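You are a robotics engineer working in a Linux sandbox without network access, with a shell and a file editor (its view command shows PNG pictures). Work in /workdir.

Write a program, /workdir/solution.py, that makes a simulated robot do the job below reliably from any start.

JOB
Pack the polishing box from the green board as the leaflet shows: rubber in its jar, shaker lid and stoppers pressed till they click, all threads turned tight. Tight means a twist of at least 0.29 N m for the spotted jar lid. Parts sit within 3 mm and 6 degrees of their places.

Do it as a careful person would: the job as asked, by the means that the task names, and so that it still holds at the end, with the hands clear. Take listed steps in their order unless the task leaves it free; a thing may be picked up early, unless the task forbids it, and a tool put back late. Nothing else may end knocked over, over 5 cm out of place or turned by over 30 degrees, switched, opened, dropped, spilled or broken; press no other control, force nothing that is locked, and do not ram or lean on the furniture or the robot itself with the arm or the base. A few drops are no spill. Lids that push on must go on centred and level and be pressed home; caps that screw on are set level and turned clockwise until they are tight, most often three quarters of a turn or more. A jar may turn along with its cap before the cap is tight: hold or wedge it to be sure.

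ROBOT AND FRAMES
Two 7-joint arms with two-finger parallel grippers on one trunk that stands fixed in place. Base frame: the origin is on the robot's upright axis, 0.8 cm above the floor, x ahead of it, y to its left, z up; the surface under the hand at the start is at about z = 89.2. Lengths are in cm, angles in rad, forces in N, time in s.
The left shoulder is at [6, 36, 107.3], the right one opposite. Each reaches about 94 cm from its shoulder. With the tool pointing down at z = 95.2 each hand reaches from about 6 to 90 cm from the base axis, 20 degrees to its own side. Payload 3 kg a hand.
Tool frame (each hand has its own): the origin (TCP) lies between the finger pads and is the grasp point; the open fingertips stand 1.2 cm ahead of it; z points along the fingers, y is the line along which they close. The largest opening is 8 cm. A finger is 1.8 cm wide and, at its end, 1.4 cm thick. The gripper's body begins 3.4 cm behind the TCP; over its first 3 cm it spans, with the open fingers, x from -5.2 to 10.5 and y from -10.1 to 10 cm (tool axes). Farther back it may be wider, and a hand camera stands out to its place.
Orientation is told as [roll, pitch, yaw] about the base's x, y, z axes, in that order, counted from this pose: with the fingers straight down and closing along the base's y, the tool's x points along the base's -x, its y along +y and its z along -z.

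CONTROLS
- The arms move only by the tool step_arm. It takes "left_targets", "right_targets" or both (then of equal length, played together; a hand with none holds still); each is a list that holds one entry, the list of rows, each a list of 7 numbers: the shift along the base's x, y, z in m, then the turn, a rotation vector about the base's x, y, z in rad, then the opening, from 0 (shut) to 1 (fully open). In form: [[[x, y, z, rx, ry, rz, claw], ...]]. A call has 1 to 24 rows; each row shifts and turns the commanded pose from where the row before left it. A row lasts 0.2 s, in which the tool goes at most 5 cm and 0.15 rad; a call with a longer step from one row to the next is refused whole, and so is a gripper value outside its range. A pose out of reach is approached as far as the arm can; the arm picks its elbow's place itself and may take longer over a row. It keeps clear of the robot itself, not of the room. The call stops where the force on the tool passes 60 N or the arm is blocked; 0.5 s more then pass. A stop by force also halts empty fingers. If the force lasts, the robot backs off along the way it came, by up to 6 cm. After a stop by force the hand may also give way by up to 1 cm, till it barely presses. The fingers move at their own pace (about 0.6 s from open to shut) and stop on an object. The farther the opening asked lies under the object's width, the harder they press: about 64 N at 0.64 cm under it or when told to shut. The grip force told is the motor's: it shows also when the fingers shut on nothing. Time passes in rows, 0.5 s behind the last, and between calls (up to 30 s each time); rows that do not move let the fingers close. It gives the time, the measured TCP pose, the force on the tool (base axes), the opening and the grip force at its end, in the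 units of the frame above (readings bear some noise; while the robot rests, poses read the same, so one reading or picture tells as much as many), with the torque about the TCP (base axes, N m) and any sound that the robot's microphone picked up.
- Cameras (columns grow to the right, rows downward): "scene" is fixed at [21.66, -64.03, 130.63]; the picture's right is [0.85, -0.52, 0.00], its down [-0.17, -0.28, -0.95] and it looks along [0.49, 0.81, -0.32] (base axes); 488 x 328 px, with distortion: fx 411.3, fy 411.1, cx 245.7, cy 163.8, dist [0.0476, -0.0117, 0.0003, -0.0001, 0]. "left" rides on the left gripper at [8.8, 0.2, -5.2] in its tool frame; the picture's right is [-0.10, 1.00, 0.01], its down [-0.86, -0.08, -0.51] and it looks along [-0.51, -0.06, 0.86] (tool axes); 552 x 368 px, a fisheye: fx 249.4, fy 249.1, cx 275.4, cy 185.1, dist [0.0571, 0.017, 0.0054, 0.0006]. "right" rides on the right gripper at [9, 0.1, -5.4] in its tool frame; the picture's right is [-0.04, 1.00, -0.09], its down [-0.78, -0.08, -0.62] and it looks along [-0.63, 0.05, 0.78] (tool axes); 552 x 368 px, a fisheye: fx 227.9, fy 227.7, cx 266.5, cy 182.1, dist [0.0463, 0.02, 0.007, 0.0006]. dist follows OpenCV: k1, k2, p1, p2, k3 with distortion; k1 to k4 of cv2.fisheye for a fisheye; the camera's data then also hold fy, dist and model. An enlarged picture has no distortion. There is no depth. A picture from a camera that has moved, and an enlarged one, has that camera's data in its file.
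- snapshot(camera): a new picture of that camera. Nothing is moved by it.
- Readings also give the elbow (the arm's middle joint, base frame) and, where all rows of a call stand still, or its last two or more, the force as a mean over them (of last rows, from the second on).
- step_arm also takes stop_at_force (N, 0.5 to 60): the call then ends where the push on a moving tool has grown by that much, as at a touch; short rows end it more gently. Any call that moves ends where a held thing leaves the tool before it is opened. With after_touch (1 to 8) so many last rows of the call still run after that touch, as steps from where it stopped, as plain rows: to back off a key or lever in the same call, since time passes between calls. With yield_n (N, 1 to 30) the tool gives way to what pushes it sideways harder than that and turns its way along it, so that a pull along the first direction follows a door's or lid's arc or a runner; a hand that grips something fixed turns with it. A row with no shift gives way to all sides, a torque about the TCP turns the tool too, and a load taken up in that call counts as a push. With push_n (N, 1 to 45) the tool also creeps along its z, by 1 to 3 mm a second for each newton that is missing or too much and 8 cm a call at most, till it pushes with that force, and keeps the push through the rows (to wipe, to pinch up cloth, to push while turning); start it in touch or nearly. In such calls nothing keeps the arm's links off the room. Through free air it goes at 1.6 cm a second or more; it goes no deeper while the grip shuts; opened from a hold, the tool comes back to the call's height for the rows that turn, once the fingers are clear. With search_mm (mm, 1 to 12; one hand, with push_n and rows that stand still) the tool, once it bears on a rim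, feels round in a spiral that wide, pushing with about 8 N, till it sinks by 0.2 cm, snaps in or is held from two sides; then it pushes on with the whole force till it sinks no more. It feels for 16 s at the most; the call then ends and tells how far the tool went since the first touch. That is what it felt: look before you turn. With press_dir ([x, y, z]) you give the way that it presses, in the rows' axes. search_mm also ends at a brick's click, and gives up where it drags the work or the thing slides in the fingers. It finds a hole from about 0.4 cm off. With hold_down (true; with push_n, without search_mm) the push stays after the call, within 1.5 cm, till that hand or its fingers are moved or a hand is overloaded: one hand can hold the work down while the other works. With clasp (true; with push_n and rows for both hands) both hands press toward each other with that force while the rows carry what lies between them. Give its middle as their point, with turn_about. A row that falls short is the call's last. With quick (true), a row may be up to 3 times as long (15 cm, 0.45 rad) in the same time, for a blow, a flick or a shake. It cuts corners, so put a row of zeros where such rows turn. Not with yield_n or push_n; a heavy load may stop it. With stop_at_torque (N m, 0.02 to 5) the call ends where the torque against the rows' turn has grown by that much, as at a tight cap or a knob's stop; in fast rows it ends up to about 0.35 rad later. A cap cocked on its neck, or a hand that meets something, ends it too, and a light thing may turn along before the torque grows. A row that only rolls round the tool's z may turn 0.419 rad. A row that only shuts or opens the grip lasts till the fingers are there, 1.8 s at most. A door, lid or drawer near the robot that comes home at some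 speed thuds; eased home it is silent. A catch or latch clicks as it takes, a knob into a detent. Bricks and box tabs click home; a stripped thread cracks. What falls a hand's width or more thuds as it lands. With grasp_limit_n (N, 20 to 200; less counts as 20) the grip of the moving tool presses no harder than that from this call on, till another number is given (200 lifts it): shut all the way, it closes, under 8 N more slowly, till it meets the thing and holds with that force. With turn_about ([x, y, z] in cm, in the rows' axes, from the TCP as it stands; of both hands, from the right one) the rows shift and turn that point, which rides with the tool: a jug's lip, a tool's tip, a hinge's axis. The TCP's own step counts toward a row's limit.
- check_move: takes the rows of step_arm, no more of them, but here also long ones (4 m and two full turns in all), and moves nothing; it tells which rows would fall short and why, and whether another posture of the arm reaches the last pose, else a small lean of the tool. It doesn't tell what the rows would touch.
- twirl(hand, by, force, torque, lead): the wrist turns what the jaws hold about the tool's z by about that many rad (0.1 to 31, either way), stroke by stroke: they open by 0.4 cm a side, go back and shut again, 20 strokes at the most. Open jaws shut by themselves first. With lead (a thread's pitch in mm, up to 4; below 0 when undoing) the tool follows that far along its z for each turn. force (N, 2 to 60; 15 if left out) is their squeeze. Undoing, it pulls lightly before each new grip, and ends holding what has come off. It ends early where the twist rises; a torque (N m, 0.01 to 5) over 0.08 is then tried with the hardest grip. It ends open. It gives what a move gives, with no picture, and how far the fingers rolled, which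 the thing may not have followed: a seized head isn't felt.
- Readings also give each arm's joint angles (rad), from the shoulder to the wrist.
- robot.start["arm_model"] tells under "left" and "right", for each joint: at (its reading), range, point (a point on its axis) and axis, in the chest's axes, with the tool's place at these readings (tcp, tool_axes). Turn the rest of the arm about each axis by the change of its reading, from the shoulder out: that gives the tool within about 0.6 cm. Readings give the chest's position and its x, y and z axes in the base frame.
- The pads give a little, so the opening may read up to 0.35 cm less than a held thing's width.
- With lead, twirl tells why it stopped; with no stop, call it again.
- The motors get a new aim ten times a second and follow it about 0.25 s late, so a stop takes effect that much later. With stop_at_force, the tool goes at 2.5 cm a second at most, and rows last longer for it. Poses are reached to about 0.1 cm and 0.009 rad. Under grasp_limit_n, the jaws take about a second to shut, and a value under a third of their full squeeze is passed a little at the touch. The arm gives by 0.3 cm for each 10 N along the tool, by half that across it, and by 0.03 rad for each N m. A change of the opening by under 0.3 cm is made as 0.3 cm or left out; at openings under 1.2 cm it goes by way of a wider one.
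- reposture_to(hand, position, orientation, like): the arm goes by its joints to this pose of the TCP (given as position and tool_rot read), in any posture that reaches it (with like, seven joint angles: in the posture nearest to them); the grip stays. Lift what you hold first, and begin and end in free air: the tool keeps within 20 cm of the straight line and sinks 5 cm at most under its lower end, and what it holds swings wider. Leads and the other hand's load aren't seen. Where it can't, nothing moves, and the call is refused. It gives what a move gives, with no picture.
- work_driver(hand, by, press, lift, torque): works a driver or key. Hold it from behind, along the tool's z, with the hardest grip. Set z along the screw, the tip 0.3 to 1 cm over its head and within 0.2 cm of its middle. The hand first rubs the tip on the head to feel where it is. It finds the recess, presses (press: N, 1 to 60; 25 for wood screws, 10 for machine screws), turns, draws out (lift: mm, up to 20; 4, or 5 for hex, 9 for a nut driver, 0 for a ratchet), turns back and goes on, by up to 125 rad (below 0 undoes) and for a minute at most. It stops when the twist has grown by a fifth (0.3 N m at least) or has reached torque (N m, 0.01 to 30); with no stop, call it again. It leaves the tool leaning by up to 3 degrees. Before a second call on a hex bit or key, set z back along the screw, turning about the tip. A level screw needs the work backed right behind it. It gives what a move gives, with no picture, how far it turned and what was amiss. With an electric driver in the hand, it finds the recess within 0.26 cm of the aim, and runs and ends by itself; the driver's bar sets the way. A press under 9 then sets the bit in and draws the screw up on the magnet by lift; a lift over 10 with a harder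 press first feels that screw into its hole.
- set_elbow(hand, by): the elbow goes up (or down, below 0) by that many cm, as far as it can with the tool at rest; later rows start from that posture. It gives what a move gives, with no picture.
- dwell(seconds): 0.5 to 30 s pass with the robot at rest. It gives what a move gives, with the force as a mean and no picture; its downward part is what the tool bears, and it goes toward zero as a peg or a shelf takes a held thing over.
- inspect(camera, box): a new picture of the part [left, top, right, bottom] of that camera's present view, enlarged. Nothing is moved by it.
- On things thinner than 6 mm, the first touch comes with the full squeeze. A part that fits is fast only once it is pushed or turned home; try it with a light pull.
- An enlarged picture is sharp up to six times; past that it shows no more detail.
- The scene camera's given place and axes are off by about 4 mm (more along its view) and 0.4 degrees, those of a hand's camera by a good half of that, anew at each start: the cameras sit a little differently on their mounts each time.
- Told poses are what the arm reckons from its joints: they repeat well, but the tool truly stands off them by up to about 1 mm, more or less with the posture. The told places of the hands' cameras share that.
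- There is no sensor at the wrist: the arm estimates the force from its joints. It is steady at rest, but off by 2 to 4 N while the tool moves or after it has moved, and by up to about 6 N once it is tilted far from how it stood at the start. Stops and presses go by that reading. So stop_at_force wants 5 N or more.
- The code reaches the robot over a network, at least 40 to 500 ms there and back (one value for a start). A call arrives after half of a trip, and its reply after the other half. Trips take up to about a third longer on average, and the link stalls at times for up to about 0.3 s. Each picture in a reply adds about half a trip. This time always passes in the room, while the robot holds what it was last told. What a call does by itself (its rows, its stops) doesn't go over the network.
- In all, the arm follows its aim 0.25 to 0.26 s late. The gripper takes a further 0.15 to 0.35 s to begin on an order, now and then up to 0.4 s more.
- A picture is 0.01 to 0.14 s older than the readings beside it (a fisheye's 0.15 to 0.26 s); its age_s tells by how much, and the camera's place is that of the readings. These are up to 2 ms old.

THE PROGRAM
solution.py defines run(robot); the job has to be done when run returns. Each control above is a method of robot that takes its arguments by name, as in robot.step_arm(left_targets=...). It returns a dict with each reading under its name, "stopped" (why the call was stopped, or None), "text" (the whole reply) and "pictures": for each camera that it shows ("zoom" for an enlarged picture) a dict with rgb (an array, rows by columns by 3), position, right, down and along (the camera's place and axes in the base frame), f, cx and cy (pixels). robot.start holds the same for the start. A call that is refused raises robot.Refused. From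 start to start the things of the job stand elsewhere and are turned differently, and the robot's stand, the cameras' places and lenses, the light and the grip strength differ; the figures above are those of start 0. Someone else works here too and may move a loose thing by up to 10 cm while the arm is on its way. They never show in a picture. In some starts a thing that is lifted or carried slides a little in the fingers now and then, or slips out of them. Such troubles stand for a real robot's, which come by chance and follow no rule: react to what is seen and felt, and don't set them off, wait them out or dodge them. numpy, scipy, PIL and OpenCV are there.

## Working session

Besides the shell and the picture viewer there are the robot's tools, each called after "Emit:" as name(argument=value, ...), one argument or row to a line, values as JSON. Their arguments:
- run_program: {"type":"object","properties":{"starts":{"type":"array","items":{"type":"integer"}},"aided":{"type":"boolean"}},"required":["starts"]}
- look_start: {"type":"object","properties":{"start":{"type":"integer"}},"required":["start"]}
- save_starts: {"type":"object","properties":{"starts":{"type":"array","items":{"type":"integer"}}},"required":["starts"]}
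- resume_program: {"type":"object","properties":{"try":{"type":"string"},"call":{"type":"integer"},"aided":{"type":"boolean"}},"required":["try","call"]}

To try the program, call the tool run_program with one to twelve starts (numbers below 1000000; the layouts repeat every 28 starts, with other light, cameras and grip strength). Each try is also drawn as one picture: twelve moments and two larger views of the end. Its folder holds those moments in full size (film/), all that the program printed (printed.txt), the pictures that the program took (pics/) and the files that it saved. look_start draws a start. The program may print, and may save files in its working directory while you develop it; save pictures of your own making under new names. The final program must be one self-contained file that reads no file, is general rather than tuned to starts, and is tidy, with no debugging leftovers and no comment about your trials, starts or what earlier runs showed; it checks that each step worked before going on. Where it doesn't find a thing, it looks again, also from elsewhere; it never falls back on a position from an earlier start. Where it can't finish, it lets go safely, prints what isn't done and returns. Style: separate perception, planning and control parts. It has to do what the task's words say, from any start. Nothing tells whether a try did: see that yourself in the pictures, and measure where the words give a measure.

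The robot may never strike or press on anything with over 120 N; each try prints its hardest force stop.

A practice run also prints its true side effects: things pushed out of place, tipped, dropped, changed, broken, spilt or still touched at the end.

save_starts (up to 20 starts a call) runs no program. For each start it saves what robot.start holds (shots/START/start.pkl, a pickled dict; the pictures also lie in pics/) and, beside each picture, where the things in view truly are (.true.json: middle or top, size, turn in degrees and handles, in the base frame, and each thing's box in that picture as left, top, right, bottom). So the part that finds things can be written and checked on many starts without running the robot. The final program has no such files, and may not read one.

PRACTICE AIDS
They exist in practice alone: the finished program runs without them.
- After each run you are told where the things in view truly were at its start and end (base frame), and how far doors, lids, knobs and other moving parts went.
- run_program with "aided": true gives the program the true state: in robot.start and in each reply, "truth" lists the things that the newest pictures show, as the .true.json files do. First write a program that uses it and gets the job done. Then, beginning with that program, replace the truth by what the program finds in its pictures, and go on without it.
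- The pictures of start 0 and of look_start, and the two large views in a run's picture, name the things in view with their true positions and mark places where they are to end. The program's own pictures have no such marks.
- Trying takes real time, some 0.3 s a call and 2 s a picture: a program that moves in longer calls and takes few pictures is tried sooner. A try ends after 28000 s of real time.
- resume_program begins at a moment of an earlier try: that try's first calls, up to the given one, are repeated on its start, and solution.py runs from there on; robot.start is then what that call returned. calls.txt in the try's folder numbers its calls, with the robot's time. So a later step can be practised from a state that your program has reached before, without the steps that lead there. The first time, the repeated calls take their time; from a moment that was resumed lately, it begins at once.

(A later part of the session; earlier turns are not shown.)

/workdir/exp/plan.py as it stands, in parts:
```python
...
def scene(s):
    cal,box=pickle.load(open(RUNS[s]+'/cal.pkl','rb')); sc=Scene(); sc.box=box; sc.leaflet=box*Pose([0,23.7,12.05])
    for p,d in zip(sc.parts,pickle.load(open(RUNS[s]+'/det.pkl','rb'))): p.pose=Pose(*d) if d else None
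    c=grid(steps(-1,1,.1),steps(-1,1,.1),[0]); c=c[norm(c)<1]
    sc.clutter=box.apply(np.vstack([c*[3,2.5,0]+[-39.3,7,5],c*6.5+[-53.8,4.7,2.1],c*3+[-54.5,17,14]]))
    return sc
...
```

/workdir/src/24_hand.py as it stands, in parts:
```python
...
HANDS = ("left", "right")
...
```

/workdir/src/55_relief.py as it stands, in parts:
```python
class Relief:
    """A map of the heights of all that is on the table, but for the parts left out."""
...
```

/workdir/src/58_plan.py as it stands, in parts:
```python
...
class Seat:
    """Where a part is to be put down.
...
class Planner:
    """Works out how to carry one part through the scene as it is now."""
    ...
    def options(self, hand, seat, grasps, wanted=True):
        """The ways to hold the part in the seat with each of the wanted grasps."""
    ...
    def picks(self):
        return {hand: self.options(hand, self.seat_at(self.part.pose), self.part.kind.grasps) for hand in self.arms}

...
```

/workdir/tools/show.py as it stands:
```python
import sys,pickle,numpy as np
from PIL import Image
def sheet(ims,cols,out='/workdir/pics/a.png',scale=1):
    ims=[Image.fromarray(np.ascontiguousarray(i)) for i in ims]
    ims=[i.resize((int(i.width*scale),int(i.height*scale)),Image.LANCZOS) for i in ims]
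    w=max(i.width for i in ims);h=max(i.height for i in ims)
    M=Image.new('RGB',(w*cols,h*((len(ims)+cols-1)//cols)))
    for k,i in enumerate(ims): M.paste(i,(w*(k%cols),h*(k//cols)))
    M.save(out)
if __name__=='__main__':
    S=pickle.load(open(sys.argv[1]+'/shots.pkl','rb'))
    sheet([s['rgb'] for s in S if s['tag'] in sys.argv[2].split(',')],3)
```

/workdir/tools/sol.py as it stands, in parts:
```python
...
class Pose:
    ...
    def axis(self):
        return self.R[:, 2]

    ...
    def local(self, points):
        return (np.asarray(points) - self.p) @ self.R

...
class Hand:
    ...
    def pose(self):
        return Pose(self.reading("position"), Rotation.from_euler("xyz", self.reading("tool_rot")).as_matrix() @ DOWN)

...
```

```bash
cd /workdir && cat src/50_arm.py src/55_relief.py src/58_plan.py src/70_hand.py
```

```text
# ======================================================================================
# Planning
# ======================================================================================

def tool_axes(lean, spin):
    """The tool's axes: pointing down, spun about the vertical, then leant by a rotation vector."""
    return turn(lean) @ turn(spin * Z) @ DOWN


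def lean_and_spin(R):
    lean = shortest_turn(-Z, R[:, 2])
    return rotvec_of(lean), heading_of(-(lean.T @ R)[:, 0])


@dataclass
class Postures:
    """Where an arm's joints lie for a batch of tool poses, and how awkward each pose is."""
    elbow: np.ndarray
    wrist: np.ndarray
    spare: np.ndarray
    cost: np.ndarray


class ArmModel:
    """One arm, taken to keep its elbow up."""

    def __init__(self, model, chest):
        points, axes = np.array(model["point"]), np.array(model["axis"])
        self.shoulder = chest + points[0]
        self.side = np.sign(self.shoulder[1])
        self.upper, self.fore = norm(points[3] - points[0]), norm(points[4] - points[3])
        self.crank = np.arcsin(norm(np.cross(unit(points[4] - points[3]), axes[4])))
        hand = np.array(model["tcp"]) - points[4]
        self.length, self.offset = abs(hand @ axes[6]), norm(np.cross(hand, axes[6]))
        self.bend_range = model["range"][5]
        self.roll_range = np.sort(self.side * np.array(model["range"][6]))

    def postures(self, p, R):
        """Solves the arm for tool places p (n by 3) and axes R (n by 3 by 3)."""
        z = R[:, :, 2]
        flange = p - self.length * z - self.shoulder
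        hinge = level(heading_of(flange) + np.pi / 2)
        for _ in range(8):
            wrist = flange - self.offset * unit(np.cross(z, hinge))
            stretch, out = norm(wrist), level(heading_of(wrist))
            cosine = (stretch ** 2 + self.fore ** 2 - self.upper ** 2) / (2 * stretch * self.fore)
            slope = (np.arcsin(wrist[:, 2] / stretch) - np.arccos(np.clip(cosine, -1, 1)))[:, None]
            forearm = np.cos(slope - self.crank) * out + np.sin(slope - self.crank) * Z
            normal, bent = np.cross(Z, out), np.cross(forearm, z)
            upright = np.sum(bent * normal, -1)
            hinge = unit(hinge + unit(bent * np.where(upright < -0.7 * norm(bent), -1, 1)[:, None] + 0.05 * normal))
        twist = angle_between(hinge, normal)
        bend = angle_between(forearm, z) * np.sign(np.sum(bent * hinge, -1))
        roll = np.arctan2(-np.sum(np.cross(hinge, R[:, :, 1]) * z, -1), np.sum(hinge * R[:, :, 1], -1))
        roll_left = np.ptp(self.roll_range) / 2 - abs(wrap(roll - self.roll_range.mean()))
        spare = self.upper + self.fore - stretch
        cost = (1.2 * np.exp(-np.maximum(spare, 0) / 1.2) + 2 * np.exp(-np.maximum(roll_left, 0) / 0.3)
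                + 0.3 * twist ** 2 * (1 + 3 * np.exp(-(bend / 0.6) ** 2)) + 0.6 * np.exp(-2 * bend))
        fits = (spare > 0.1) & (stretch > 28) & (roll_left > 0.1) & (twist < 2.2) & (bend > self.bend_range[0] + 0.1)
        elbow = wrist - self.fore * (np.cos(slope) * out + np.sin(slope) * Z)
        return Postures(self.shoulder + elbow, self.shoulder + wrist, spare, np.where(fits, cost, np.inf))

    def drawn_in(self, p, R, spare):
        """The tool places, each moved toward the shoulder till so much reach is left."""
        for _ in range(3):
            postures = self.postures(p, R)
            p = p - np.maximum(spare - postures.spare, 0)[:, None] * level(heading_of(postures.wrist - self.shoulder))
        return p

    def cloud(self, p, R):
        """Points on the underside of wrist and forearm, for each tool pose."""
        postures = self.postures(p, R)
        flange, forearm = p - self.length * R[:, :, 2], postures.elbow - postures.wrist
        centres = [flange - 3 * R[:, :, 2], (flange + postures.wrist) / 2]
        centres += [postures.wrist + share * forearm for share in (0, 0.15, 0.3, 0.5)]
        around = np.vstack([level(np.arange(8) * np.pi / 4), unit(level(np.arange(6) * np.pi / 3) - Z), -Z])
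        return np.concatenate([centre[:, None] + 5.0 * around for centre in centres], 1)

    def attitude(self, tool):
        """The tool's lean and spin, the spin counted so that it lies within the wrist's range."""
        lean, spin = lean_and_spin(tool.R)
        middle = heading_of(tool.p - self.length * tool.axis - self.shoulder) + self.roll_range.mean()
        return lean, middle + wrap(spin - middle)

    def sweep(self, start, end):
        """Poses from start to end that turn the wrist the way that it can go."""
        (lean0, spin0), (lean1, spin1) = self.attitude(start), self.attitude(end)
        count = max(norm(end.p - start.p) / 2.5, abs(spin1 - spin0) / 0.2, norm(lean1 - lean0) / 0.12, 1)
        return [Pose(start.p + t * (end.p - start.p), tool_axes(lean0 + t * (lean1 - lean0), spin0 + t * (spin1 - spin0)))
                for t in steps(0, 1, 1 / count)]


def stack(poses):
    return np.array([pose.p for pose in poses]), np.array([pose.R for pose in poses])



class Relief:
    """A map of the heights of all that is on the table, but for the parts left out."""

    CELL, HALF = 0.125, np.array([72.0, 44.0])

    def __init__(self, scene, *left_out):
        self.frame = scene.box
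        self.size = (2 * self.HALF / self.CELL).astype(int)
        self.heights = np.full(self.size, TABLE, np.float32)
        self.add(scene.clutter)
        self.heights = cv2.dilate(self.heights, disc(0.8 / self.CELL))
        for area in TERRACES:
            low, high = (np.round((area.centre + side * np.array(area.size) + self.HALF) / self.CELL).astype(int)
                         for side in (-0.5, 0.5))
            self.heights[low[0]:high[0], low[1]:high[1]] = area.height
        for shape, pose in scene.solids(*left_out):
            self.add(pose.apply(shape.skin))
        self.widened = {}

    def cells(self, x, y):
        rows, columns = (((v + np.float32(half)) / np.float32(self.CELL)).astype(np.int32).clip(0, size - 1)
                         for v, half, size in zip((x, y), self.HALF, self.size))
        return rows * self.size[1] + columns

    def add(self, points):
        x, y, z = self.frame.local(points).T
        np.maximum.at(self.heights.reshape(-1), self.cells(x, y), z.astype(np.float32))

    def around(self, cells, margin):
        """The greatest height within the margin of each cell."""
        if margin not in self.widened:
            self.widened[margin] = cv2.dilate(self.heights, disc(margin / self.CELL)).reshape(-1)
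        return self.widened[margin][cells]

    def depth(self, points, margin):
        """How far each point lies below the highest thing within the margin."""
        x, y, z = np.moveaxis(self.frame.local(points), -1, 0)
        return self.around(self.cells(x, y), margin) - z

    def sinkage(self, p, R, cloud, *margins):
        """For each margin and pose, the depth of the cloud's deepest point."""
        axes, places = (self.frame.R.T @ R).astype(np.float32), self.frame.local(p).astype(np.float32)
        x, y, z = (axes[:, k] @ cloud.T.astype(np.float32) + places[:, k, None] for k in range(3))
        cells = self.cells(x, y)
        return [(self.around(cells, margin) - z).max(1) for margin in margins]

    def finger_rise(self, p, R, opening):
        """How far the tool has to rise for the fingers to be free."""
        return np.maximum(self.sinkage(p, R, finger_cloud(opening), 0.125)[0] + 0.12, 0)

    def crowding(self, arm, p, R, opening):
        """How tight each tool pose is: 0 in the open, infinite if the hand would touch something."""
        touch, close, near = self.sinkage(p, R, finger_cloud(opening), 0.125, 0.4, 0.9)
        cost = np.where(touch > -0.1, np.inf, 0.6 * (close > -0.1) + 0.2 * (near > -0.1))
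        free = np.isfinite(cost)
        touch, close, near = self.sinkage(p[free], R[free], BODY_CLOUD, 0.4, 0.9, 1.8)
        blocked = (touch > -0.3) | (self.depth(arm.cloud(p[free], R[free]), 1.8).max(1) > -0.5)
        cost[free] += np.where(blocked, np.inf, 0.8 * (close > -0.7) + 0.3 * (near > -1.2))
        return cost


GAP = 0.3


@dataclass
class Seat:
    """Where a part is to be put down.

    It goes straight down by depth to get there, and may be let go as much as short above it.
    """
    pose: Pose
    depth: float = 0.0
    short: float = 0.0


@dataclass
class Move:
    """One carry: the hand takes the part with this grasp and puts it in the seat."""
    hand: str
    part: Part
    grasp: Grasp
    seat: Seat
    pick: Pose
    place: Pose
    cost: float


@dataclass
class Options:
    """Tool poses for each grasp (rows) and each symmetric twin of a part's pose (columns)."""
    p: np.ndarray
    R: np.ndarray
    cost: np.ndarray

    def best(self, row):
        column = self.cost[row].argmin()
        return Pose(self.p[row, column], self.R[row, column])


class Planner:
    """Works out how to carry one part through the scene as it is now."""

    RESTING_COST = 1.0

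    def __init__(self, scene, arms, part, *ignored):
        self.scene, self.arms, self.part = scene, arms, part
        self.relief = Relief(scene, part, *ignored)

    def rate(self, arm, p, R, opening, lift):
        """The cost of going down to each tool pose from lift above it."""
        cost = np.maximum(arm.postures(p, R).cost, arm.postures(p + lift * Z, R).cost) + 0.8 * angle_between(R[:, :, 2], -Z) ** 2
        for batch in np.array_split(np.flatnonzero(np.isfinite(cost)), len(p) // 300 + 1):
            cost[batch] += self.relief.crowding(arm, p[batch], R[batch], opening)
        return cost

    def options(self, hand, seat, grasps, wanted=True):
        """The ways to hold the part in the seat with each of the wanted grasps."""
        twins = seat.pose.R @ self.part.kind.shape.symmetries
        offsets, axes = stack([grasp.tool for grasp in grasps])
        p, R = seat.pose.p + np.einsum("sij,gj->gsi", twins, offsets), twins @ axes[:, None]
        cost, widths = np.full(p.shape[:2], np.inf), np.array([grasp.width for grasp in grasps])
        for width in set(widths):
            these = ((widths == width) & wanted)[:, None] & (R[..., 2, 2] < -0.3) & (abs(R[..., 2, 1]) < 0.6)
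            opening = min(width + 2 * GAP, WIDEST)
            if seat.short:
                p[these, 2] += np.minimum(self.relief.finger_rise(p[these], R[these], opening), seat.short)
            rise = p[these, 2] - seat.pose.p[2] - np.einsum("sj,gj->gs", twins[:, 2], offsets)[these]
            lift = np.maximum(seat.depth - rise, 0)[:, None] + 0.5
            cost[these] = self.rate(self.arms[hand], p[these], R[these], opening, lift) + rise
        return Options(p, R, cost)

    def seat_at(self, pose):
        """The seat of the part when it rests at this pose."""
        shape = self.part.kind.shape
        if isinstance(shape, Lathe) and abs(pose.axis[2]) < 0.999:
            across = unit(np.cross(Z, pose.axis))
            pose = Pose(pose.p, np.c_[np.cross(across, pose.axis), across, pose.axis])
        place = self.scene.box.local(pose.p - shape.lift(pose.R) * Z)
        return Seat(pose, max([0] + [hole.rim - place[2] for hole in HOLES if hole.covers(place[:2])]))

    @cached_property
    def picks(self):
        return {hand: self.options(hand, self.seat_at(self.part.pose), self.part.kind.grasps) for hand in self.arms}

    def carry(self, picks, seat, places=None):
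        """The cheapest move from one of the picks to the seat, or None."""
        moves, grasps = [], self.part.kind.grasps
        for hand, pick in picks.items():
            place = places[hand] if places else self.options(hand, seat, grasps, np.isfinite(pick.cost).any(1))
            costs = pick.cost.min(1) + place.cost.min(1) + [grasp.cost for grasp in grasps]
            row = costs.argmin()
            if np.isfinite(costs[row]):
                moves.append(Move(hand, self.part, grasps[row], seat, pick.best(row), place.best(row), costs[row]))
        return min(moves, key=lambda move: move.cost, default=None)

    def resting_places(self, away_from=None):
        """Seats for the part on the roomiest bare spots of the board."""
        shape = self.part.kind.shape
        room = cv2.distanceTransform((self.relief.heights <= 0).astype(np.uint8), cv2.DIST_L2, 5).reshape(-1) * Relief.CELL
        places = grid(steps(-25, 25, 1), steps(-9, 9, 1), [0])
        room, spots = room[self.relief.cells(*places.T[:2])], self.scene.box.apply(places)
        if away_from is not None:
            room[norm(spots - away_from) < 14] = 0
        for _ in range(3):
            spot = spots[room.argmax()]
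            for rest in self.part.kind.rests:
                upright = isinstance(shape, Lathe) and abs(rest[2, 2]) > 0.99
                if rest[2, 2] < -0.5 or 0.1 < rest[2, 2] < 0.9 or (upright and self.part.kind is BRUSH):
                    continue
                for heading in [0] if upright else np.arange(12 if isinstance(shape, Lathe) else 6) * np.pi / 6:
                    pose = Pose(spot + shape.lift(rest) * Z, turn(heading * Z) @ rest)
                    skin = pose.apply(shape.skin[::7])
                    if self.relief.depth(skin, 0.9).max() < 0.05 and np.ptp(self.scene.ground(skin)) < 0.05:
                        yield self.seat_at(pose)
            room[norm(spots - spot) < 7] = 0

    def next_move(self, seat, good=3.5):
        """The move to the seat or, where that is awkward, to a resting place on the way; else None."""
        if not any(np.isfinite(pick.cost).any() for pick in self.picks.values()):
            return None
        grasps = self.part.kind.grasps
        places = {hand: self.options(hand, seat, grasps) for hand in self.arms}
        best = self.carry(self.picks, seat, places)
        least = best.cost if best else np.inf
        for stop in self.resting_places() if least > good else []:
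            first = self.carry(self.picks, stop)
            if first and first.cost + self.RESTING_COST < least:
                picks = {hand: self.options(hand, stop, grasps, np.isfinite(places[hand].cost).any(1)) for hand in self.arms}
                second = self.carry(picks, seat, places)
                if second and first.cost + second.cost + self.RESTING_COST < least:
                    best, least = first, first.cost + second.cost + self.RESTING_COST
        return best


def route(arm, relief, start, end, cloud):
    """Tool poses that lead from start up, over everything in the way, and down to end."""
    straight, R = stack(arm.sweep(start, end))
    spare = min(1.0, *arm.postures(straight, R).spare[[0, -1]])
    p = arm.drawn_in(straight, R, spare)
    for _ in range(3):
        depth = np.maximum(relief.sinkage(p, R, cloud, 1.8)[0], relief.depth(arm.cloud(p, R), 1.8).max(1))
        heights = ndimage.maximum_filter1d(p[:, 2] + np.maximum(depth + 1.3, 0), 3 if _ == 0 else 1)
        heights = np.minimum(np.maximum.accumulate(heights), np.maximum.accumulate(heights[::-1])[::-1])
        p = arm.drawn_in(np.c_[straight[:, :2], heights], R, spare)
    return (climb(arm, start, p[0, 2] - start.p[2], spare), [Pose(*pair) for pair in zip(p, R)][1:],
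            climb(arm, end, p[-1, 2] - end.p[2], spare)[-2::-1] + [end])


def climb(arm, start, rise, spare=0.3):
    """Tool poses that lead straight up, but for giving way to the arm's reach."""
    p = start.p + steps(0, rise, 1.5)[1:, None] * Z
    return [Pose(place, start.R) for place in arm.drawn_in(p, np.tile(start.R, (len(p), 1, 1)), spare)]

# ======================================================================================
# Control
# ======================================================================================

class Setback(Exception):
    """A step did not go as planned; the caller looks again and retries."""


class Hand:
    """Drives one arm and its camera."""

    def __init__(self, robot, readings, name):
        self.robot, self.readings, self.name = robot, readings, name
        self.model = ArmModel(robot.start["arm_model"][name], np.array(readings["chest position"]))
        self.lens = View(robot.start["pictures"][name])
        self.mount = self.pose.inverse() * self.lens.told
        self.lens_offset = Pose()
        self.aim, self.opening = self.pose, min(self.width, WIDEST)

    def reading(self, key):
        return np.array(self.readings[f"{self.name}_{key}"], float)

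    @property
    def pose(self):
        return Pose(self.reading("position"), Rotation.from_euler("xyz", self.reading("tool_rot")).as_matrix() @ DOWN)

    @property
    def width(self):
        return float(self.reading("grip_width"))

    def rows(self, poses):
        """The rows that lead from the commanded pose through these poses."""
        return [[*((b.p - a.p) / 100).tolist(), *rotvec_of(b.R @ a.R.T).tolist(), float(self.opening / WIDEST)]
                for a, b in zip([self.aim] + poses, poses)]

    def reaches(self, poses):
        """Whether the arm can go through these poses from where it is."""
        picks = np.unique(np.round(np.linspace(0, len(poses) - 1, 24)).astype(int))
        try:
            reply = self.robot.check_move(**{f"{self.name}_targets": [self.rows([poses[i] for i in picks])]})
        except self.robot.Refused:
            return False
        return "every row is in reach" in reply["text"]

    def send(self, poses, **options):
        """Plays up to 24 poses, one a row."""
        reply = self.robot.step_arm(**{f"{self.name}_targets": [self.rows(poses)]}, **options)
        self.readings.update(reply)
        strayed = reply["stopped"] or "out of reach" in reply["text"] or "push_n" in options
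        self.aim = self.pose if strayed else poses[-1]
        unloaded = norm(self.reading("ft_force")) < 8
        if unloaded and (norm(self.aim.p - self.pose.p) > 0.35 or norm(rotvec_of(self.aim.R.T @ self.pose.R)) > 0.03):
            self.aim = self.pose
        return reply

    def follow(self, poses, stride=3.5, rest=0, **options):
        """Goes through the poses, by at most stride cm a row, then rests for so many rows."""
        fine = []
        for a, b in zip([self.aim] + poses, poses):
            count = max(norm(b.p - a.p) / stride, norm(rotvec_of(b.R @ a.R.T)) / 0.148, 1)
            fine += [a.toward(b, t) for t in steps(0, 1, 1 / count)[1:]]
        fine += fine[-1:] * rest
        for i in range(0, len(fine), 24):
            reply = self.send(fine[i:i + 24], **options)
            if reply["stopped"] or "out of reach" in reply["text"]:
                break
        return reply

    def settle(self, target, within=0.04):
        """Trims the commanded pose till the measured one lies on the target."""
        for _ in range(4):
            shift, twist = target.p - self.pose.p, target.R @ self.pose.R.T
            if norm(shift) < within and norm(rotvec_of(twist)) < 0.012:
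                return
            self.follow([self.aim.turned(twist).shifted(shift)], stride=0.5, rest=1)

    def open(self, opening):
        self.opening = min(opening, WIDEST)
        return self.send([self.aim] * 2)

    def grip(self, force):
        self.opening = 0.0
        return self.send([self.aim] * 3, grasp_limit_n=force)

    def picture(self, target, radius):
        """An enlarged picture of the ball round the target, or None if that is out of sight."""
        camera = self.pose * self.mount
        centre = self.lens.project(target, camera)
        half = max(self.lens.focal[0] * np.arctan(radius / norm(target - camera.p)), 46)
        low, high = np.maximum(centre - half, 0), np.minimum(centre + half, self.lens.size)
        if (high - low < half).any():
            return None
        reply = self.robot.inspect(camera=self.name, box=[int(v) for v in (*low, *high)])
        view = View(reply["pictures"]["zoom"], self.name, None, self.width)
        view.tool, view.pose = view.told * self.mount.inverse(), view.told * self.lens_offset
        return view
```

```bash
cd /workdir && cat exp/plan.py exp/survey.py tools/data.py tools/build.py
```

```text
import sys,time; sys.path.insert(0,'tools')
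from data import *
cv2.setNumThreads(1)
st=pickle.load(open('shots/0/start.pkl','rb')); ARMS={h:ArmModel(st['arm_model'][h],np.array(st['chest position'])) for h in HANDS}
def scene(s):
    cal,box=pickle.load(open(RUNS[s]+'/cal.pkl','rb')); sc=Scene(); sc.box=box; sc.leaflet=box*Pose([0,23.7,12.05])
    for p,d in zip(sc.parts,pickle.load(open(RUNS[s]+'/det.pkl','rb'))): p.pose=Pose(*d) if d else None
    c=grid(steps(-1,1,.1),steps(-1,1,.1),[0]); c=c[norm(c)<1]
    sc.clutter=box.apply(np.vstack([c*[3,2.5,0]+[-39.3,7,5],c*6.5+[-53.8,4.7,2.1],c*3+[-54.5,17,14]]))
    return sc
ln=lambda P:int(np.degrees(angle_between(P.axis,-Z))+.5)*(1 if P.R[2,0]>=0 else -1)
def one(s):
    sc=scene(s); out=f'{s}:'; t0=time.time()
    for step in itertools.chain(*STEPS):
        p=[p for p in sc.parts if p.kind is step.kind and not p.packed][0]; seat=Seat(sc.box*step.place,step.depth,step.short); o=''; hard=False
        for k in range(3):
            if p.pose is None: break
            m=Planner(sc,ARMS,p).next_move(seat)
            if m is None: o+=' NONE'; hard=True; break
            o+=f' {m.hand[0]}{ln(m.pick)},{ln(m.place)}:{m.cost:.1f}'; p.pose=m.seat.pose; hard|=m.cost>3.5 or k>0
            if m.seat is seat: break
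        if hard or ALL: out+=' |'+step.kind.name.replace(' bottle','').replace('spotted ','').replace('shellac ','').replace('cork ','')+o
        p.pose=seat.pose; p.packed=True
    return out+f' {time.time()-t0:.0f}s'
ALL=len(sys.argv)>1
if __name__=='__main__':
    t0=time.time(); print({p.kind.name:len(p.kind.grasps) for p in Scene().parts},time.time()-t0)
    from multiprocessing import Pool
    with Pool(2) as P:
        for o in P.imap(one,[int(a) for a in sys.argv[1:]] or sorted(RUNS)): print(o,flush=True)
import pickle,time
def dump(v): return dict(rgb=v.rgb,position=v.told.p,right=v.told.R[:,0],down=v.told.R[:,1],along=v.told.R[:,2],f=v.focal[0],cx=v.centre[0],cy=v.centre[1],hand=v.hand,tool=(v.tool.p,v.tool.R),opening=v.opening,pose=(v.pose.p,v.pose.R))
LEANS=[np.zeros(3)]+[t*level(a) for t in (.25,.5,.75) for a in np.arange(12)*np.pi/6]
AX=np.array([tool_axes(l,s) for l in LEANS for s in np.arange(18)*np.pi/9])
def goview(h,target,dist,sight,spin=None):
    s=AX@unit([-.38,0,.92]); p=target-dist*s-AX@h.mount.p
    c=h.model.postures(p,AX).cost+5*angle_between(s,sight)+np.where(p[:,2]<111,99,0)
    want=h.pose.R[:,0] if spin is None else tool_axes(np.zeros(3),spin)[:,0]
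    c+=(.25 if spin is None else 2)*angle_between(AX[:,:,0],want)
    for i in np.argsort(c)[:8]:
        path=h.model.sweep(h.aim,Pose(p[i],AX[i]))[1:]
        if h.reaches(path): h.follow(path,rest=2); return True
        print('unreach',h.name,p[i].round(),file=LOG)
def run(robot):
    global LOG
    LOG=open('log.txt','w',buffering=1); t0=time.time()
    rd=dict(robot.start); H={n:Hand(robot,rd,n) for n in HANDS}
    box=find_baize([View(p) for p in robot.start['pictures'].values()],91); S=[]
    def shot(h,P,r,tag):
        v=h.picture(P,r); d=dump(v); d.update(tag=tag,truth=robot.check_move(left_targets=[[[0]*6+[1]]])['truth']); S.append(d)
        w=dict(robot.snapshot(camera=h.name)['pictures'][h.name]); w.update(tag='wide',hand=h.name,tool=(h.pose.p,h.pose.R),opening=h.width,truth=d['truth']); S.append(w)
        return v
    def park(h):
        h.follow(h.model.sweep(h.aim,Pose([38,h.model.side*52,122],DOWN))[1:])
    park(H['left']); first=True
    for n in ('right','left'):
        h=H[n]; sd=h.model.side; h.opening=0; C=box.apply(DECK*Z); az=heading_of(C-h.model.shoulder); V=[]
        for sp,d in ((1.1,33),(-.2,26),(-1.5,30),(-2.8,34)):
            spin=az+sd*sp
            goview(h,C,d,tool_axes(-.15*level(az+np.pi/2),spin)@unit([-.38,0,.92]),spin); V.append(shot(h,C,14,'box'))
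            if first: box=find_box(V[0],box); first=False; C=box.apply(DECK*Z)
        h.lens_offset,box=calibrate(V,box); print(n,h.lens_offset.p.round(2),rotvec_of(h.lens_offset.R).round(4),box.p.round(2),file=LOG)
        D=box.apply([1,0,DECK+TIP]); R=tool_axes(np.zeros(3),az-sd*.7)
        if np.isfinite(h.model.postures((D+2*Z)[None],R[None]).cost[0]):
            h.follow(h.model.sweep(h.aim,Pose(D+14*Z-7*level(az),R))[1:]+[Pose(D+1*Z,R)],rest=2)
            f0=h.reading('ft_force'); h.follow([Pose(D-.8*Z,R)],stride=.08,stop_at_force=6)
            print('touch',n,h.pose.p[2]-TIP,f0,h.reading('ft_force'),[t['foot_top_z'] for t in rd['truth'] if 'box' in t['name']],file=LOG)
            h.follow([Pose(D+2*Z,R),Pose(D+14*Z-7*level(az),R)])
        T=box.apply([-sd*26,sd*2,0])
        for sg in ([0,0,-1],[sd*.42,.25,-1],[-sd*.2,.5,-1]):
            goview(h,T,42,box.R@unit(sg)); shot(h,T,23,'survey')
        if n=='right':
            goview(h,box.apply([0,20,8]),50,box.R@unit([-.1,1,-.8])); shot(h,box.apply([0,20,8]),30,'leaflet'); park(h)
    pickle.dump(S,open('shots.pkl','wb')); print(round(time.time()-t0),time.strftime('%X'))
import sys,pickle,glob,re
sys.path.insert(0,'/workdir/tools')
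from sol import *
from show import sheet
RUNS={int(re.search(r'start(\d+)',d)[1]):d for d in sorted(glob.glob('/workdir/runs/01[2345]_start*'))}
def mkview(d):
    v=View(d,d['hand'],Pose(*d['tool']),d['opening']); v.tag=d['tag']; return v
def truths(S):
    T={}
    for s in S:
        for t in s['truth']: T[(t['name'],tuple(np.round(t['centre']) if 'stopper' in t['name'] else ()))]=t
    return list(T.values())
def load(s):
    S=pickle.load(open(RUNS[s]+'/shots.pkl','rb')); T=truths(S); V=[mkview(d) for d in S]
    try: cal,box=pickle.load(open(RUNS[s]+'/cal.pkl','rb'))
    except FileNotFoundError:
        b=[t for t in T if 'box' in t['name']][0]
        z=np.mean([t['centre'][2]-h for t in T for n,h in (('box',2.5),('board',.7),('stick',.65)) if n in t['name']])
        box=Pose([*b['centre'][:2],z],turn(np.radians(b['yaw'])*Z)); cal={}
        for h in HANDS: cal[h],box=calibrate([v for v in V if v.tag=='box' and v.hand==h],box)
        pickle.dump((cal,box),open(RUNS[s]+'/cal.pkl','wb'))
    for v in V: v.pose=v.told*cal[v.hand]
    return V,box,T
def ortho(v,box,x0,x1,y0,y1,z,res):
    xs,ys=np.arange(x0,x1,res),np.arange(y1,y0,-res)
    P=np.stack([*np.meshgrid(xs,ys),np.full((len(ys),len(xs)),z)],-1)
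    return sample(v.rgb,v.project(box.apply(P)))
NAMES={'stone polish bottle':'polish','stone spirit bottle':'spirit','stone oil bottle':'oil','small rubber jar':'jar','small polishing rubber':'rubber','pumice shaker':'shaker','short polish brush':'brush','shellac stick':'stick','small cork block':'block','cork stopper':'stopper','spotted jar lid':'jar lid','shaker lid':'shaker lid'}
import sys,glob
s=''.join(open(f).read() for f in sorted(glob.glob('/workdir/src/*.py')))
open('/workdir/tools/sol.py','w').write(s)
if len(sys.argv)>1 and sys.argv[1]=='lib': sys.exit()
for f in sys.argv[1:]: s+='\n'+open(f).read()
open('/workdir/solution.py','w').write(s.rstrip()+'\n')
compile(s,'solution.py','exec')
```

```bash
cd /workdir && cat exp/det.py; sleep 120; cat /tmp/det.txt; ls -lt runs/*/det.pkl | head -30
```

```text
import sys,time; sys.path.insert(0,'tools')
from data import *
cv2.setNumThreads(1); import os; SECOND=os.environ.get('SECOND')
def draw(v,sc,k=2):
    im=cv2.resize(v.rgb,None,fx=k,fy=k,interpolation=cv2.INTER_CUBIC)
    for p in sc.others():
        P,_=p.kind.look.outline(p.pose.local(v.pose.p),.25)
        for u in v.project(p.pose.apply(P)): cv2.circle(im,tuple(np.round((u+.5)*k-.5).astype(int).tolist()),1,(0,255,0),-1)
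    return im
def one(s):
    V,box,T=load(s); sc=Scene(); sc.box=box; sv=[v for v in V if v.tag=='survey']; out=f'{s}:'; t0=time.time()
    sc.leaflet=find_leaflet(sv,box); out+=str(box.local(sc.leaflet.p)[:2].round(1))
    for p in sc.parts:
        key={'jar':'small rubber jar','rubber':'small polishing rubber','shaker':'pumice shaker'}.get(p.kind.name,p.kind.name)
        ts=[t for t in T if key in t['name']]; R=[]
        f=Finder(sc,p,sv); score,p.pose=f.search(); R=[0,(0,)]
        if score<LIKELY: p.pose=None
        if SECOND and p.pose and (p.kind is not STOPPER or p is sc.parts[-1]): R[1]=Finder(sc,Part(p.kind),sv).search()
        nm=p.kind.name.replace('spotted ','').replace(' bottle','').replace('shellac ','').replace('cork ','')
        if p.pose is None: out+=f' !!{nm} none {score:.2f}'; continue
        t=min(ts,key=lambda t:norm(p.pose.p-t['centre'])); e=norm(p.pose.p-t['centre']); tl=np.degrees(angle_between(p.pose.axis,Z)); dt=abs(tl-t['tilt'])
        if isinstance(p.kind.shape,Brick): dt=min(dt,abs(180-tl-t['tilt']))
        bad=e>.33 or dt>7
        out+=f" {nm[:7]} {score:.2f}/{R[1][0]:.2f}".replace('0.','.')+(f" !!e{e:.2f} t{tl:.0f}/{t['tilt']}" if bad else '')
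    pickle.dump([(p.pose.p,p.pose.R) if p.pose else None for p in sc.parts],open(RUNS[s]+'/det.pkl','wb'))
    sheet([draw(v,sc) for v in sv],3,f'pics/d{s}.png',.6)
    return out+f' {time.time()-t0:.0f}s'
if __name__=='__main__':
    from multiprocessing import Pool
    with Pool(2) as P:
        for o in P.imap(one,[int(a) for a in sys.argv[1:]] or sorted(RUNS)): print(o,flush=True)
-rw-r--r-- 1 agent agent 2362 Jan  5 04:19 runs/013_start14/det.pkl
-rw-r--r-- 1 agent agent 2362 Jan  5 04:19 runs/014_start13/det.pkl
-rw-r--r-- 1 agent agent 2362 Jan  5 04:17 runs/012_start12/det.pkl
-rw-r--r-- 1 agent agent 2203 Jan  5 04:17 runs/014_start11/det.pkl
-rw-r--r-- 1 agent agent 2362 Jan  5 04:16 runs/013_start10/det.pkl
-rw-r--r-- 1 agent agent 2362 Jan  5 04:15 runs/013_start9/det.pkl
-rw-r--r-- 1 agent agent 2362 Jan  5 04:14 runs/014_start8/det.pkl
-rw-r--r-- 1 agent agent 2362 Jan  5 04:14 runs/013_start7/det.pkl
-rw-r--r-- 1 agent agent 2362 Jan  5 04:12 runs/014_start6/det.pkl
-rw-r--r-- 1 agent agent 2362 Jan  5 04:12 runs/014_start5/det.pkl
-rw-r--r-- 1 agent agent 2362 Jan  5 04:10 runs/012_start4/det.pkl
-rw-r--r-- 1 agent agent 2362 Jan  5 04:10 runs/013_start3/det.pkl
-rw-r--r-- 1 agent agent 2362 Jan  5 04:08 runs/013_start2/det.pkl
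-rw-r--r-- 1 agent agent 2362 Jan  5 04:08 runs/013_start1/det.pkl
-rw-r--r-- 1 agent agent 2362 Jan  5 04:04 runs/013_start28/det.pkl
-rw-r--r-- 1 agent agent 2044 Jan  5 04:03 runs/013_start21/det.pkl
-rw-r--r-- 1 agent agent 2362 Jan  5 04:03 runs/013_start26/det.pkl
-rw-r--r-- 1 agent agent 2203 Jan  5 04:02 runs/013_start18/det.pkl
-rw-r--r-- 1 agent agent 2362 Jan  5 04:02 runs/014_start19/det.pkl
-rw-r--r-- 1 agent agent 2362 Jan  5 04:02 runs/014_start17/det.pkl
-rw-r--r-- 1 agent agent 2362 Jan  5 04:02 runs/013_start16/det.pkl
-rw-r--r-- 1 agent agent 2362 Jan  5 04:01 runs/014_start15/det.pkl
```

```bash
cd /workdir && for i in $(seq 50); do pgrep -f exp/det.py >/dev/null || break; sleep 10; done; cat /tmp/det.txt
```

```text
1:[ 0.1 23.7] .96/.00 1.01/.10 .89/.37 .70/.27 1.09/.17 .87/.18 .90/.14 1.10/.32 1.03/.40 .87/.12 .78/.41 1.09/.00 1.04/.00 .89/.42 101s
2:[-0.  23.8] 1.02/.00 1.05/.38 .83/.21 .75/.29 1.07/.34 1.10/.07 .81/.31 1.13/.00 .92/.49 .94/.25 1.13/.28 1.16/.00 .93/.00 .89/.28 105s
3:[ 0.  23.7] .87/.00 1.16/.29 .78/.10 .72/.26 1.19/.26 .88/.10 .83/.46 1.06/.29 1.02/.51 .95/.31 .72/.32 1.10/.00 1.06/.00 .96/.30 113s
4:[ 0.4 23.7] 1.11/.00 1.06/.25 .87/.24 .64/.28 .92/.08 1.09/.16 .80/.33 1.17/.24 .93/.44 .76/.08 .59/.19 !!e0.48 t81/88 .87/.00 .78/.00 .64/.24 127s
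5:[ 0.2 23.8] .97/.00 1.05/.40 .82/.28 .81/.00 1.18/.29 .80/.36 .86/.32 1.14/.00 .96/.40 .87/.26 .83/.20 .93/.00 .80/.00 !!e0.23 t10/0 .70/.25 113s
6:[-0.1 23.8] .85/.00 1.08/.09 .83/.14 .71/.00 1.21/.28 1.14/.32 .84/.27 .82/.00 1.02/.57 .78/.15 1.07/.30 .90/.00 .80/.00 .69/.50 118s
7:[-0.2 23.9] .85/.00 .81/.38 .74/.32 .82/.27 1.00/.42 .92/.42 .75/.49 1.04/.24 1.12/.43 .64/.27 .97/.37 .95/.00 .95/.00 .91/.47 120s
8:[-0.  23.7] 1.06/.00 1.05/.40 .88/.25 .58/.00 1.20/.23 .89/.18 .95/.35 1.25/.29 1.07/.45 .80/.25 .57/.25 .85/.00 .82/.00 1.12/.42 108s
9:[ 1.1 23.8] .97/.00 1.14/.36 .87/.00 .72/.30 1.05/.14 .98/.12 .89/.10 1.05/.41 .96/.42 .87/.24 .87/.25 .90/.00 .74/.00 .62/.31 103s
10:[-0.2 23.9] .92/.00 1.06/.24 .87/.21 .73/.00 1.14/.32 .80/.11 .62/.23 1.01/.24 .91/.47 .97/.22 1.02/.19 1.01/.00 .99/.00 .86/.34 114s
11:[ 0.1 23.6] .95/.00 1.03/.20 .93/.19 !!jar lid none 0.46 1.16/.19 .88/.11 .78/.35 1.01/.41 .93/.43 .77/.36 .95/.26 1.06/.00 .92/.00 .84/.40 93s
12:[ 0.  23.8] 1.03/.00 1.02/.30 .82/.13 .69/.00 1.21/.22 .95/.31 .65/.27 1.04/.00 .93/.42 .95/.23 1.12/.28 1.13/.00 .98/.00 .91/.38 !!e0.60 t60/0 96s
13:[ 0.1 23.7] 1.02/.00 1.11/.28 .79/.16 .73/.22 !!e0.12 t180/0 1.06/.21 .95/.27 .99/.26 1.13/.30 .98/.36 .84/.33 .90/.31 1.07/.00 1.01/.00 .95/.33 95s
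14:[ 0.  23.6] 1.02/.00 .83/.30 .89/.09 .70/.00 1.05/.14 .83/.22 .83/.28 1.11/.00 1.00/.52 .83/.08 .59/.20 .93/.00 .91/.00 .80/.24 108s
15:[ 0.  23.7] .86/.00 1.01/.06 .76/.15 .78/.31 1.20/.12 1.08/.08 .83/.07 1.13/.28 .93/.45 .79/.19 !!rubber none 0.47 .89/.00 !!e0.22 t9/0 .78/.00 .63/.38 120s
16:[ 0.2 23.6] .87/.00 1.09/.25 .89/.22 .62/.00 1.14/.23 .84/.24 .79/.21 .90/.00 1.03/.47 .83/.29 .69/.25 1.07/.00 .90/.00 .84/.37 101s
```

```bash
cd /workdir && pkill -f exp/det.py; export OMP_NUM_THREADS=1 OPENBLAS_NUM_THREADS=1; cat > .gitignore <<E
runs/
shots/
pics/
start0/
__pycache__/
E
git add -A >/dev/null; git commit -qm "perception and planning" ; python3 tools/build.py lib; timeout 500 python3 exp/plan.py 1 2
```

```text
{'spirit bottle': 109, 'oil bottle': 109, 'polish bottle': 103, 'spotted jar lid': 144, 'cork block': 450, 'shellac stick': 443, 'shaker': 75, 'jar': 66, 'shaker lid': 138, 'brush': 316, 'rubber': 69, 'stopper': 472} 1.23341703414917
1: |jar l0,0:0.9 |rubber l0,0:3.2 |jar lid l11,23:1.2 |shaker l0,0:1.5 |shaker lid l-15,-15:2.3 |stick NONE |block r-22,68:5.3 |polish l-8,-8:0.8 |spirit r7,8:0.8 |oil r7,8:0.8 |stopper l0,0:1.0 |stopper NONE |stopper NONE |brush l8,8:0.7 8s
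2: |jar l8,8:0.9 |rubber l0,0:3.2 |jar lid l7,8:1.1 |shaker l0,0:1.2 |shaker lid l-12,-15:2.2 |stick NONE |block r5,15:0.7 |polish r-8,-8:0.9 |spirit r0,0:0.8 |oil r7,8:0.8 |stopper l-8,-8:1.3 |stopper l-23,68:3.8 |stopper l-8,-8:1.4 |brush l-7,-8:0.8 9sbash: git: command not found
bash: git: command not found
```

```bash
cd /workdir && export OMP_NUM_THREADS=1 OPENBLAS_NUM_THREADS=1; cat > /tmp/t.py <<'E'
import sys; sys.argv=sys.argv[:1]; sys.path.insert(0,'exp')
from plan import *
sc=scene(1)
for kind,step in ((STICK,STEPS[5][0]),):
    p=[p for p in sc.parts if p.kind is kind][0]; pl=Planner(sc,ARMS,p); seat=Seat(sc.box*step.place,step.depth,step.short)
    print(sc.box.local(p.pose.p),p.pose.R.round(2))
    for h in HANDS:
        a=np.isfinite(pl.picks[h].cost).any(1); o=pl.options(h,seat,kind.grasps); b=np.isfinite(o.cost).any(1)
        print(h,a.sum(),b.sum(),(a&b).sum())
        f=lambda m:sorted({(round(g.width,1),int(round(np.degrees(np.arctan2(-g.tool.axis[0],-g.tool.axis[2]))))) for g,k in zip(kind.grasps,m) if k and g.width<2})
        print([x[1] for x in f(a)]); print([x[1] for x in f(b)])
for p in sc.parts[-3:]:
    pl=Planner(sc,ARMS,p); print(sc.box.local(p.pose.p).round(1),p.pose.axis.round(2),{h:np.isfinite(pl.picks[h].cost).any(1).sum() for h in HANDS})
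E
python3 /tmp/t.py
```

```text
[17.42433523 -5.46740743  0.63620993] [[-0.97 -0.    0.23]
 [ 0.23  0.    0.97]
 [-0.    1.   -0.  ]]
left 0 118 0
[]
[-53, -45, -38, -30, -23, -15, -7, 0, 7, 15, 23, 30, 38, 45, 53]
right 0 108 0
[]
[-45, -38, -30, -23, -15, -7, 0, 7, 15, 23, 30, 38, 45, 53]
[ 27.7 -11.4   1.1] [0. 0. 1.] {'left': np.int64(92), 'right': np.int64(72)}
[34.8 -6.4 -0.1] [ 0.  0. -1.] {'left': np.int64(21), 'right': np.int64(21)}
[33.6  7.8 -0.1] [ 0.  0. -1.] {'left': np.int64(0), 'right': np.int64(21)}
```

```bash
cd /workdir && export OMP_NUM_THREADS=1 OPENBLAS_NUM_THREADS=1; cat > /tmp/t.py <<'E'
import sys; sys.argv=sys.argv[:1]; sys.path.insert(0,'exp')
from plan import *
ims=[]
for s in (1,2,3,5,6,7):
    sc=scene(s); r=Relief(sc); h=r.heights[160:-160,120:-180].T[::-1]
    im=cv2.applyColorMap((np.sqrt((h+1.2).clip(0)/14)*255).clip(0,255).astype(np.uint8),cv2.COLORMAP_TURBO)[...,::-1].copy()
    cv2.putText(im,str(s),(10,40),0,1.2,(255,255,255),2); ims.append(im)
sheet(ims,2,'pics/a.png',.7)
E
python3 /tmp/t.py
```

```text
(no output)
```

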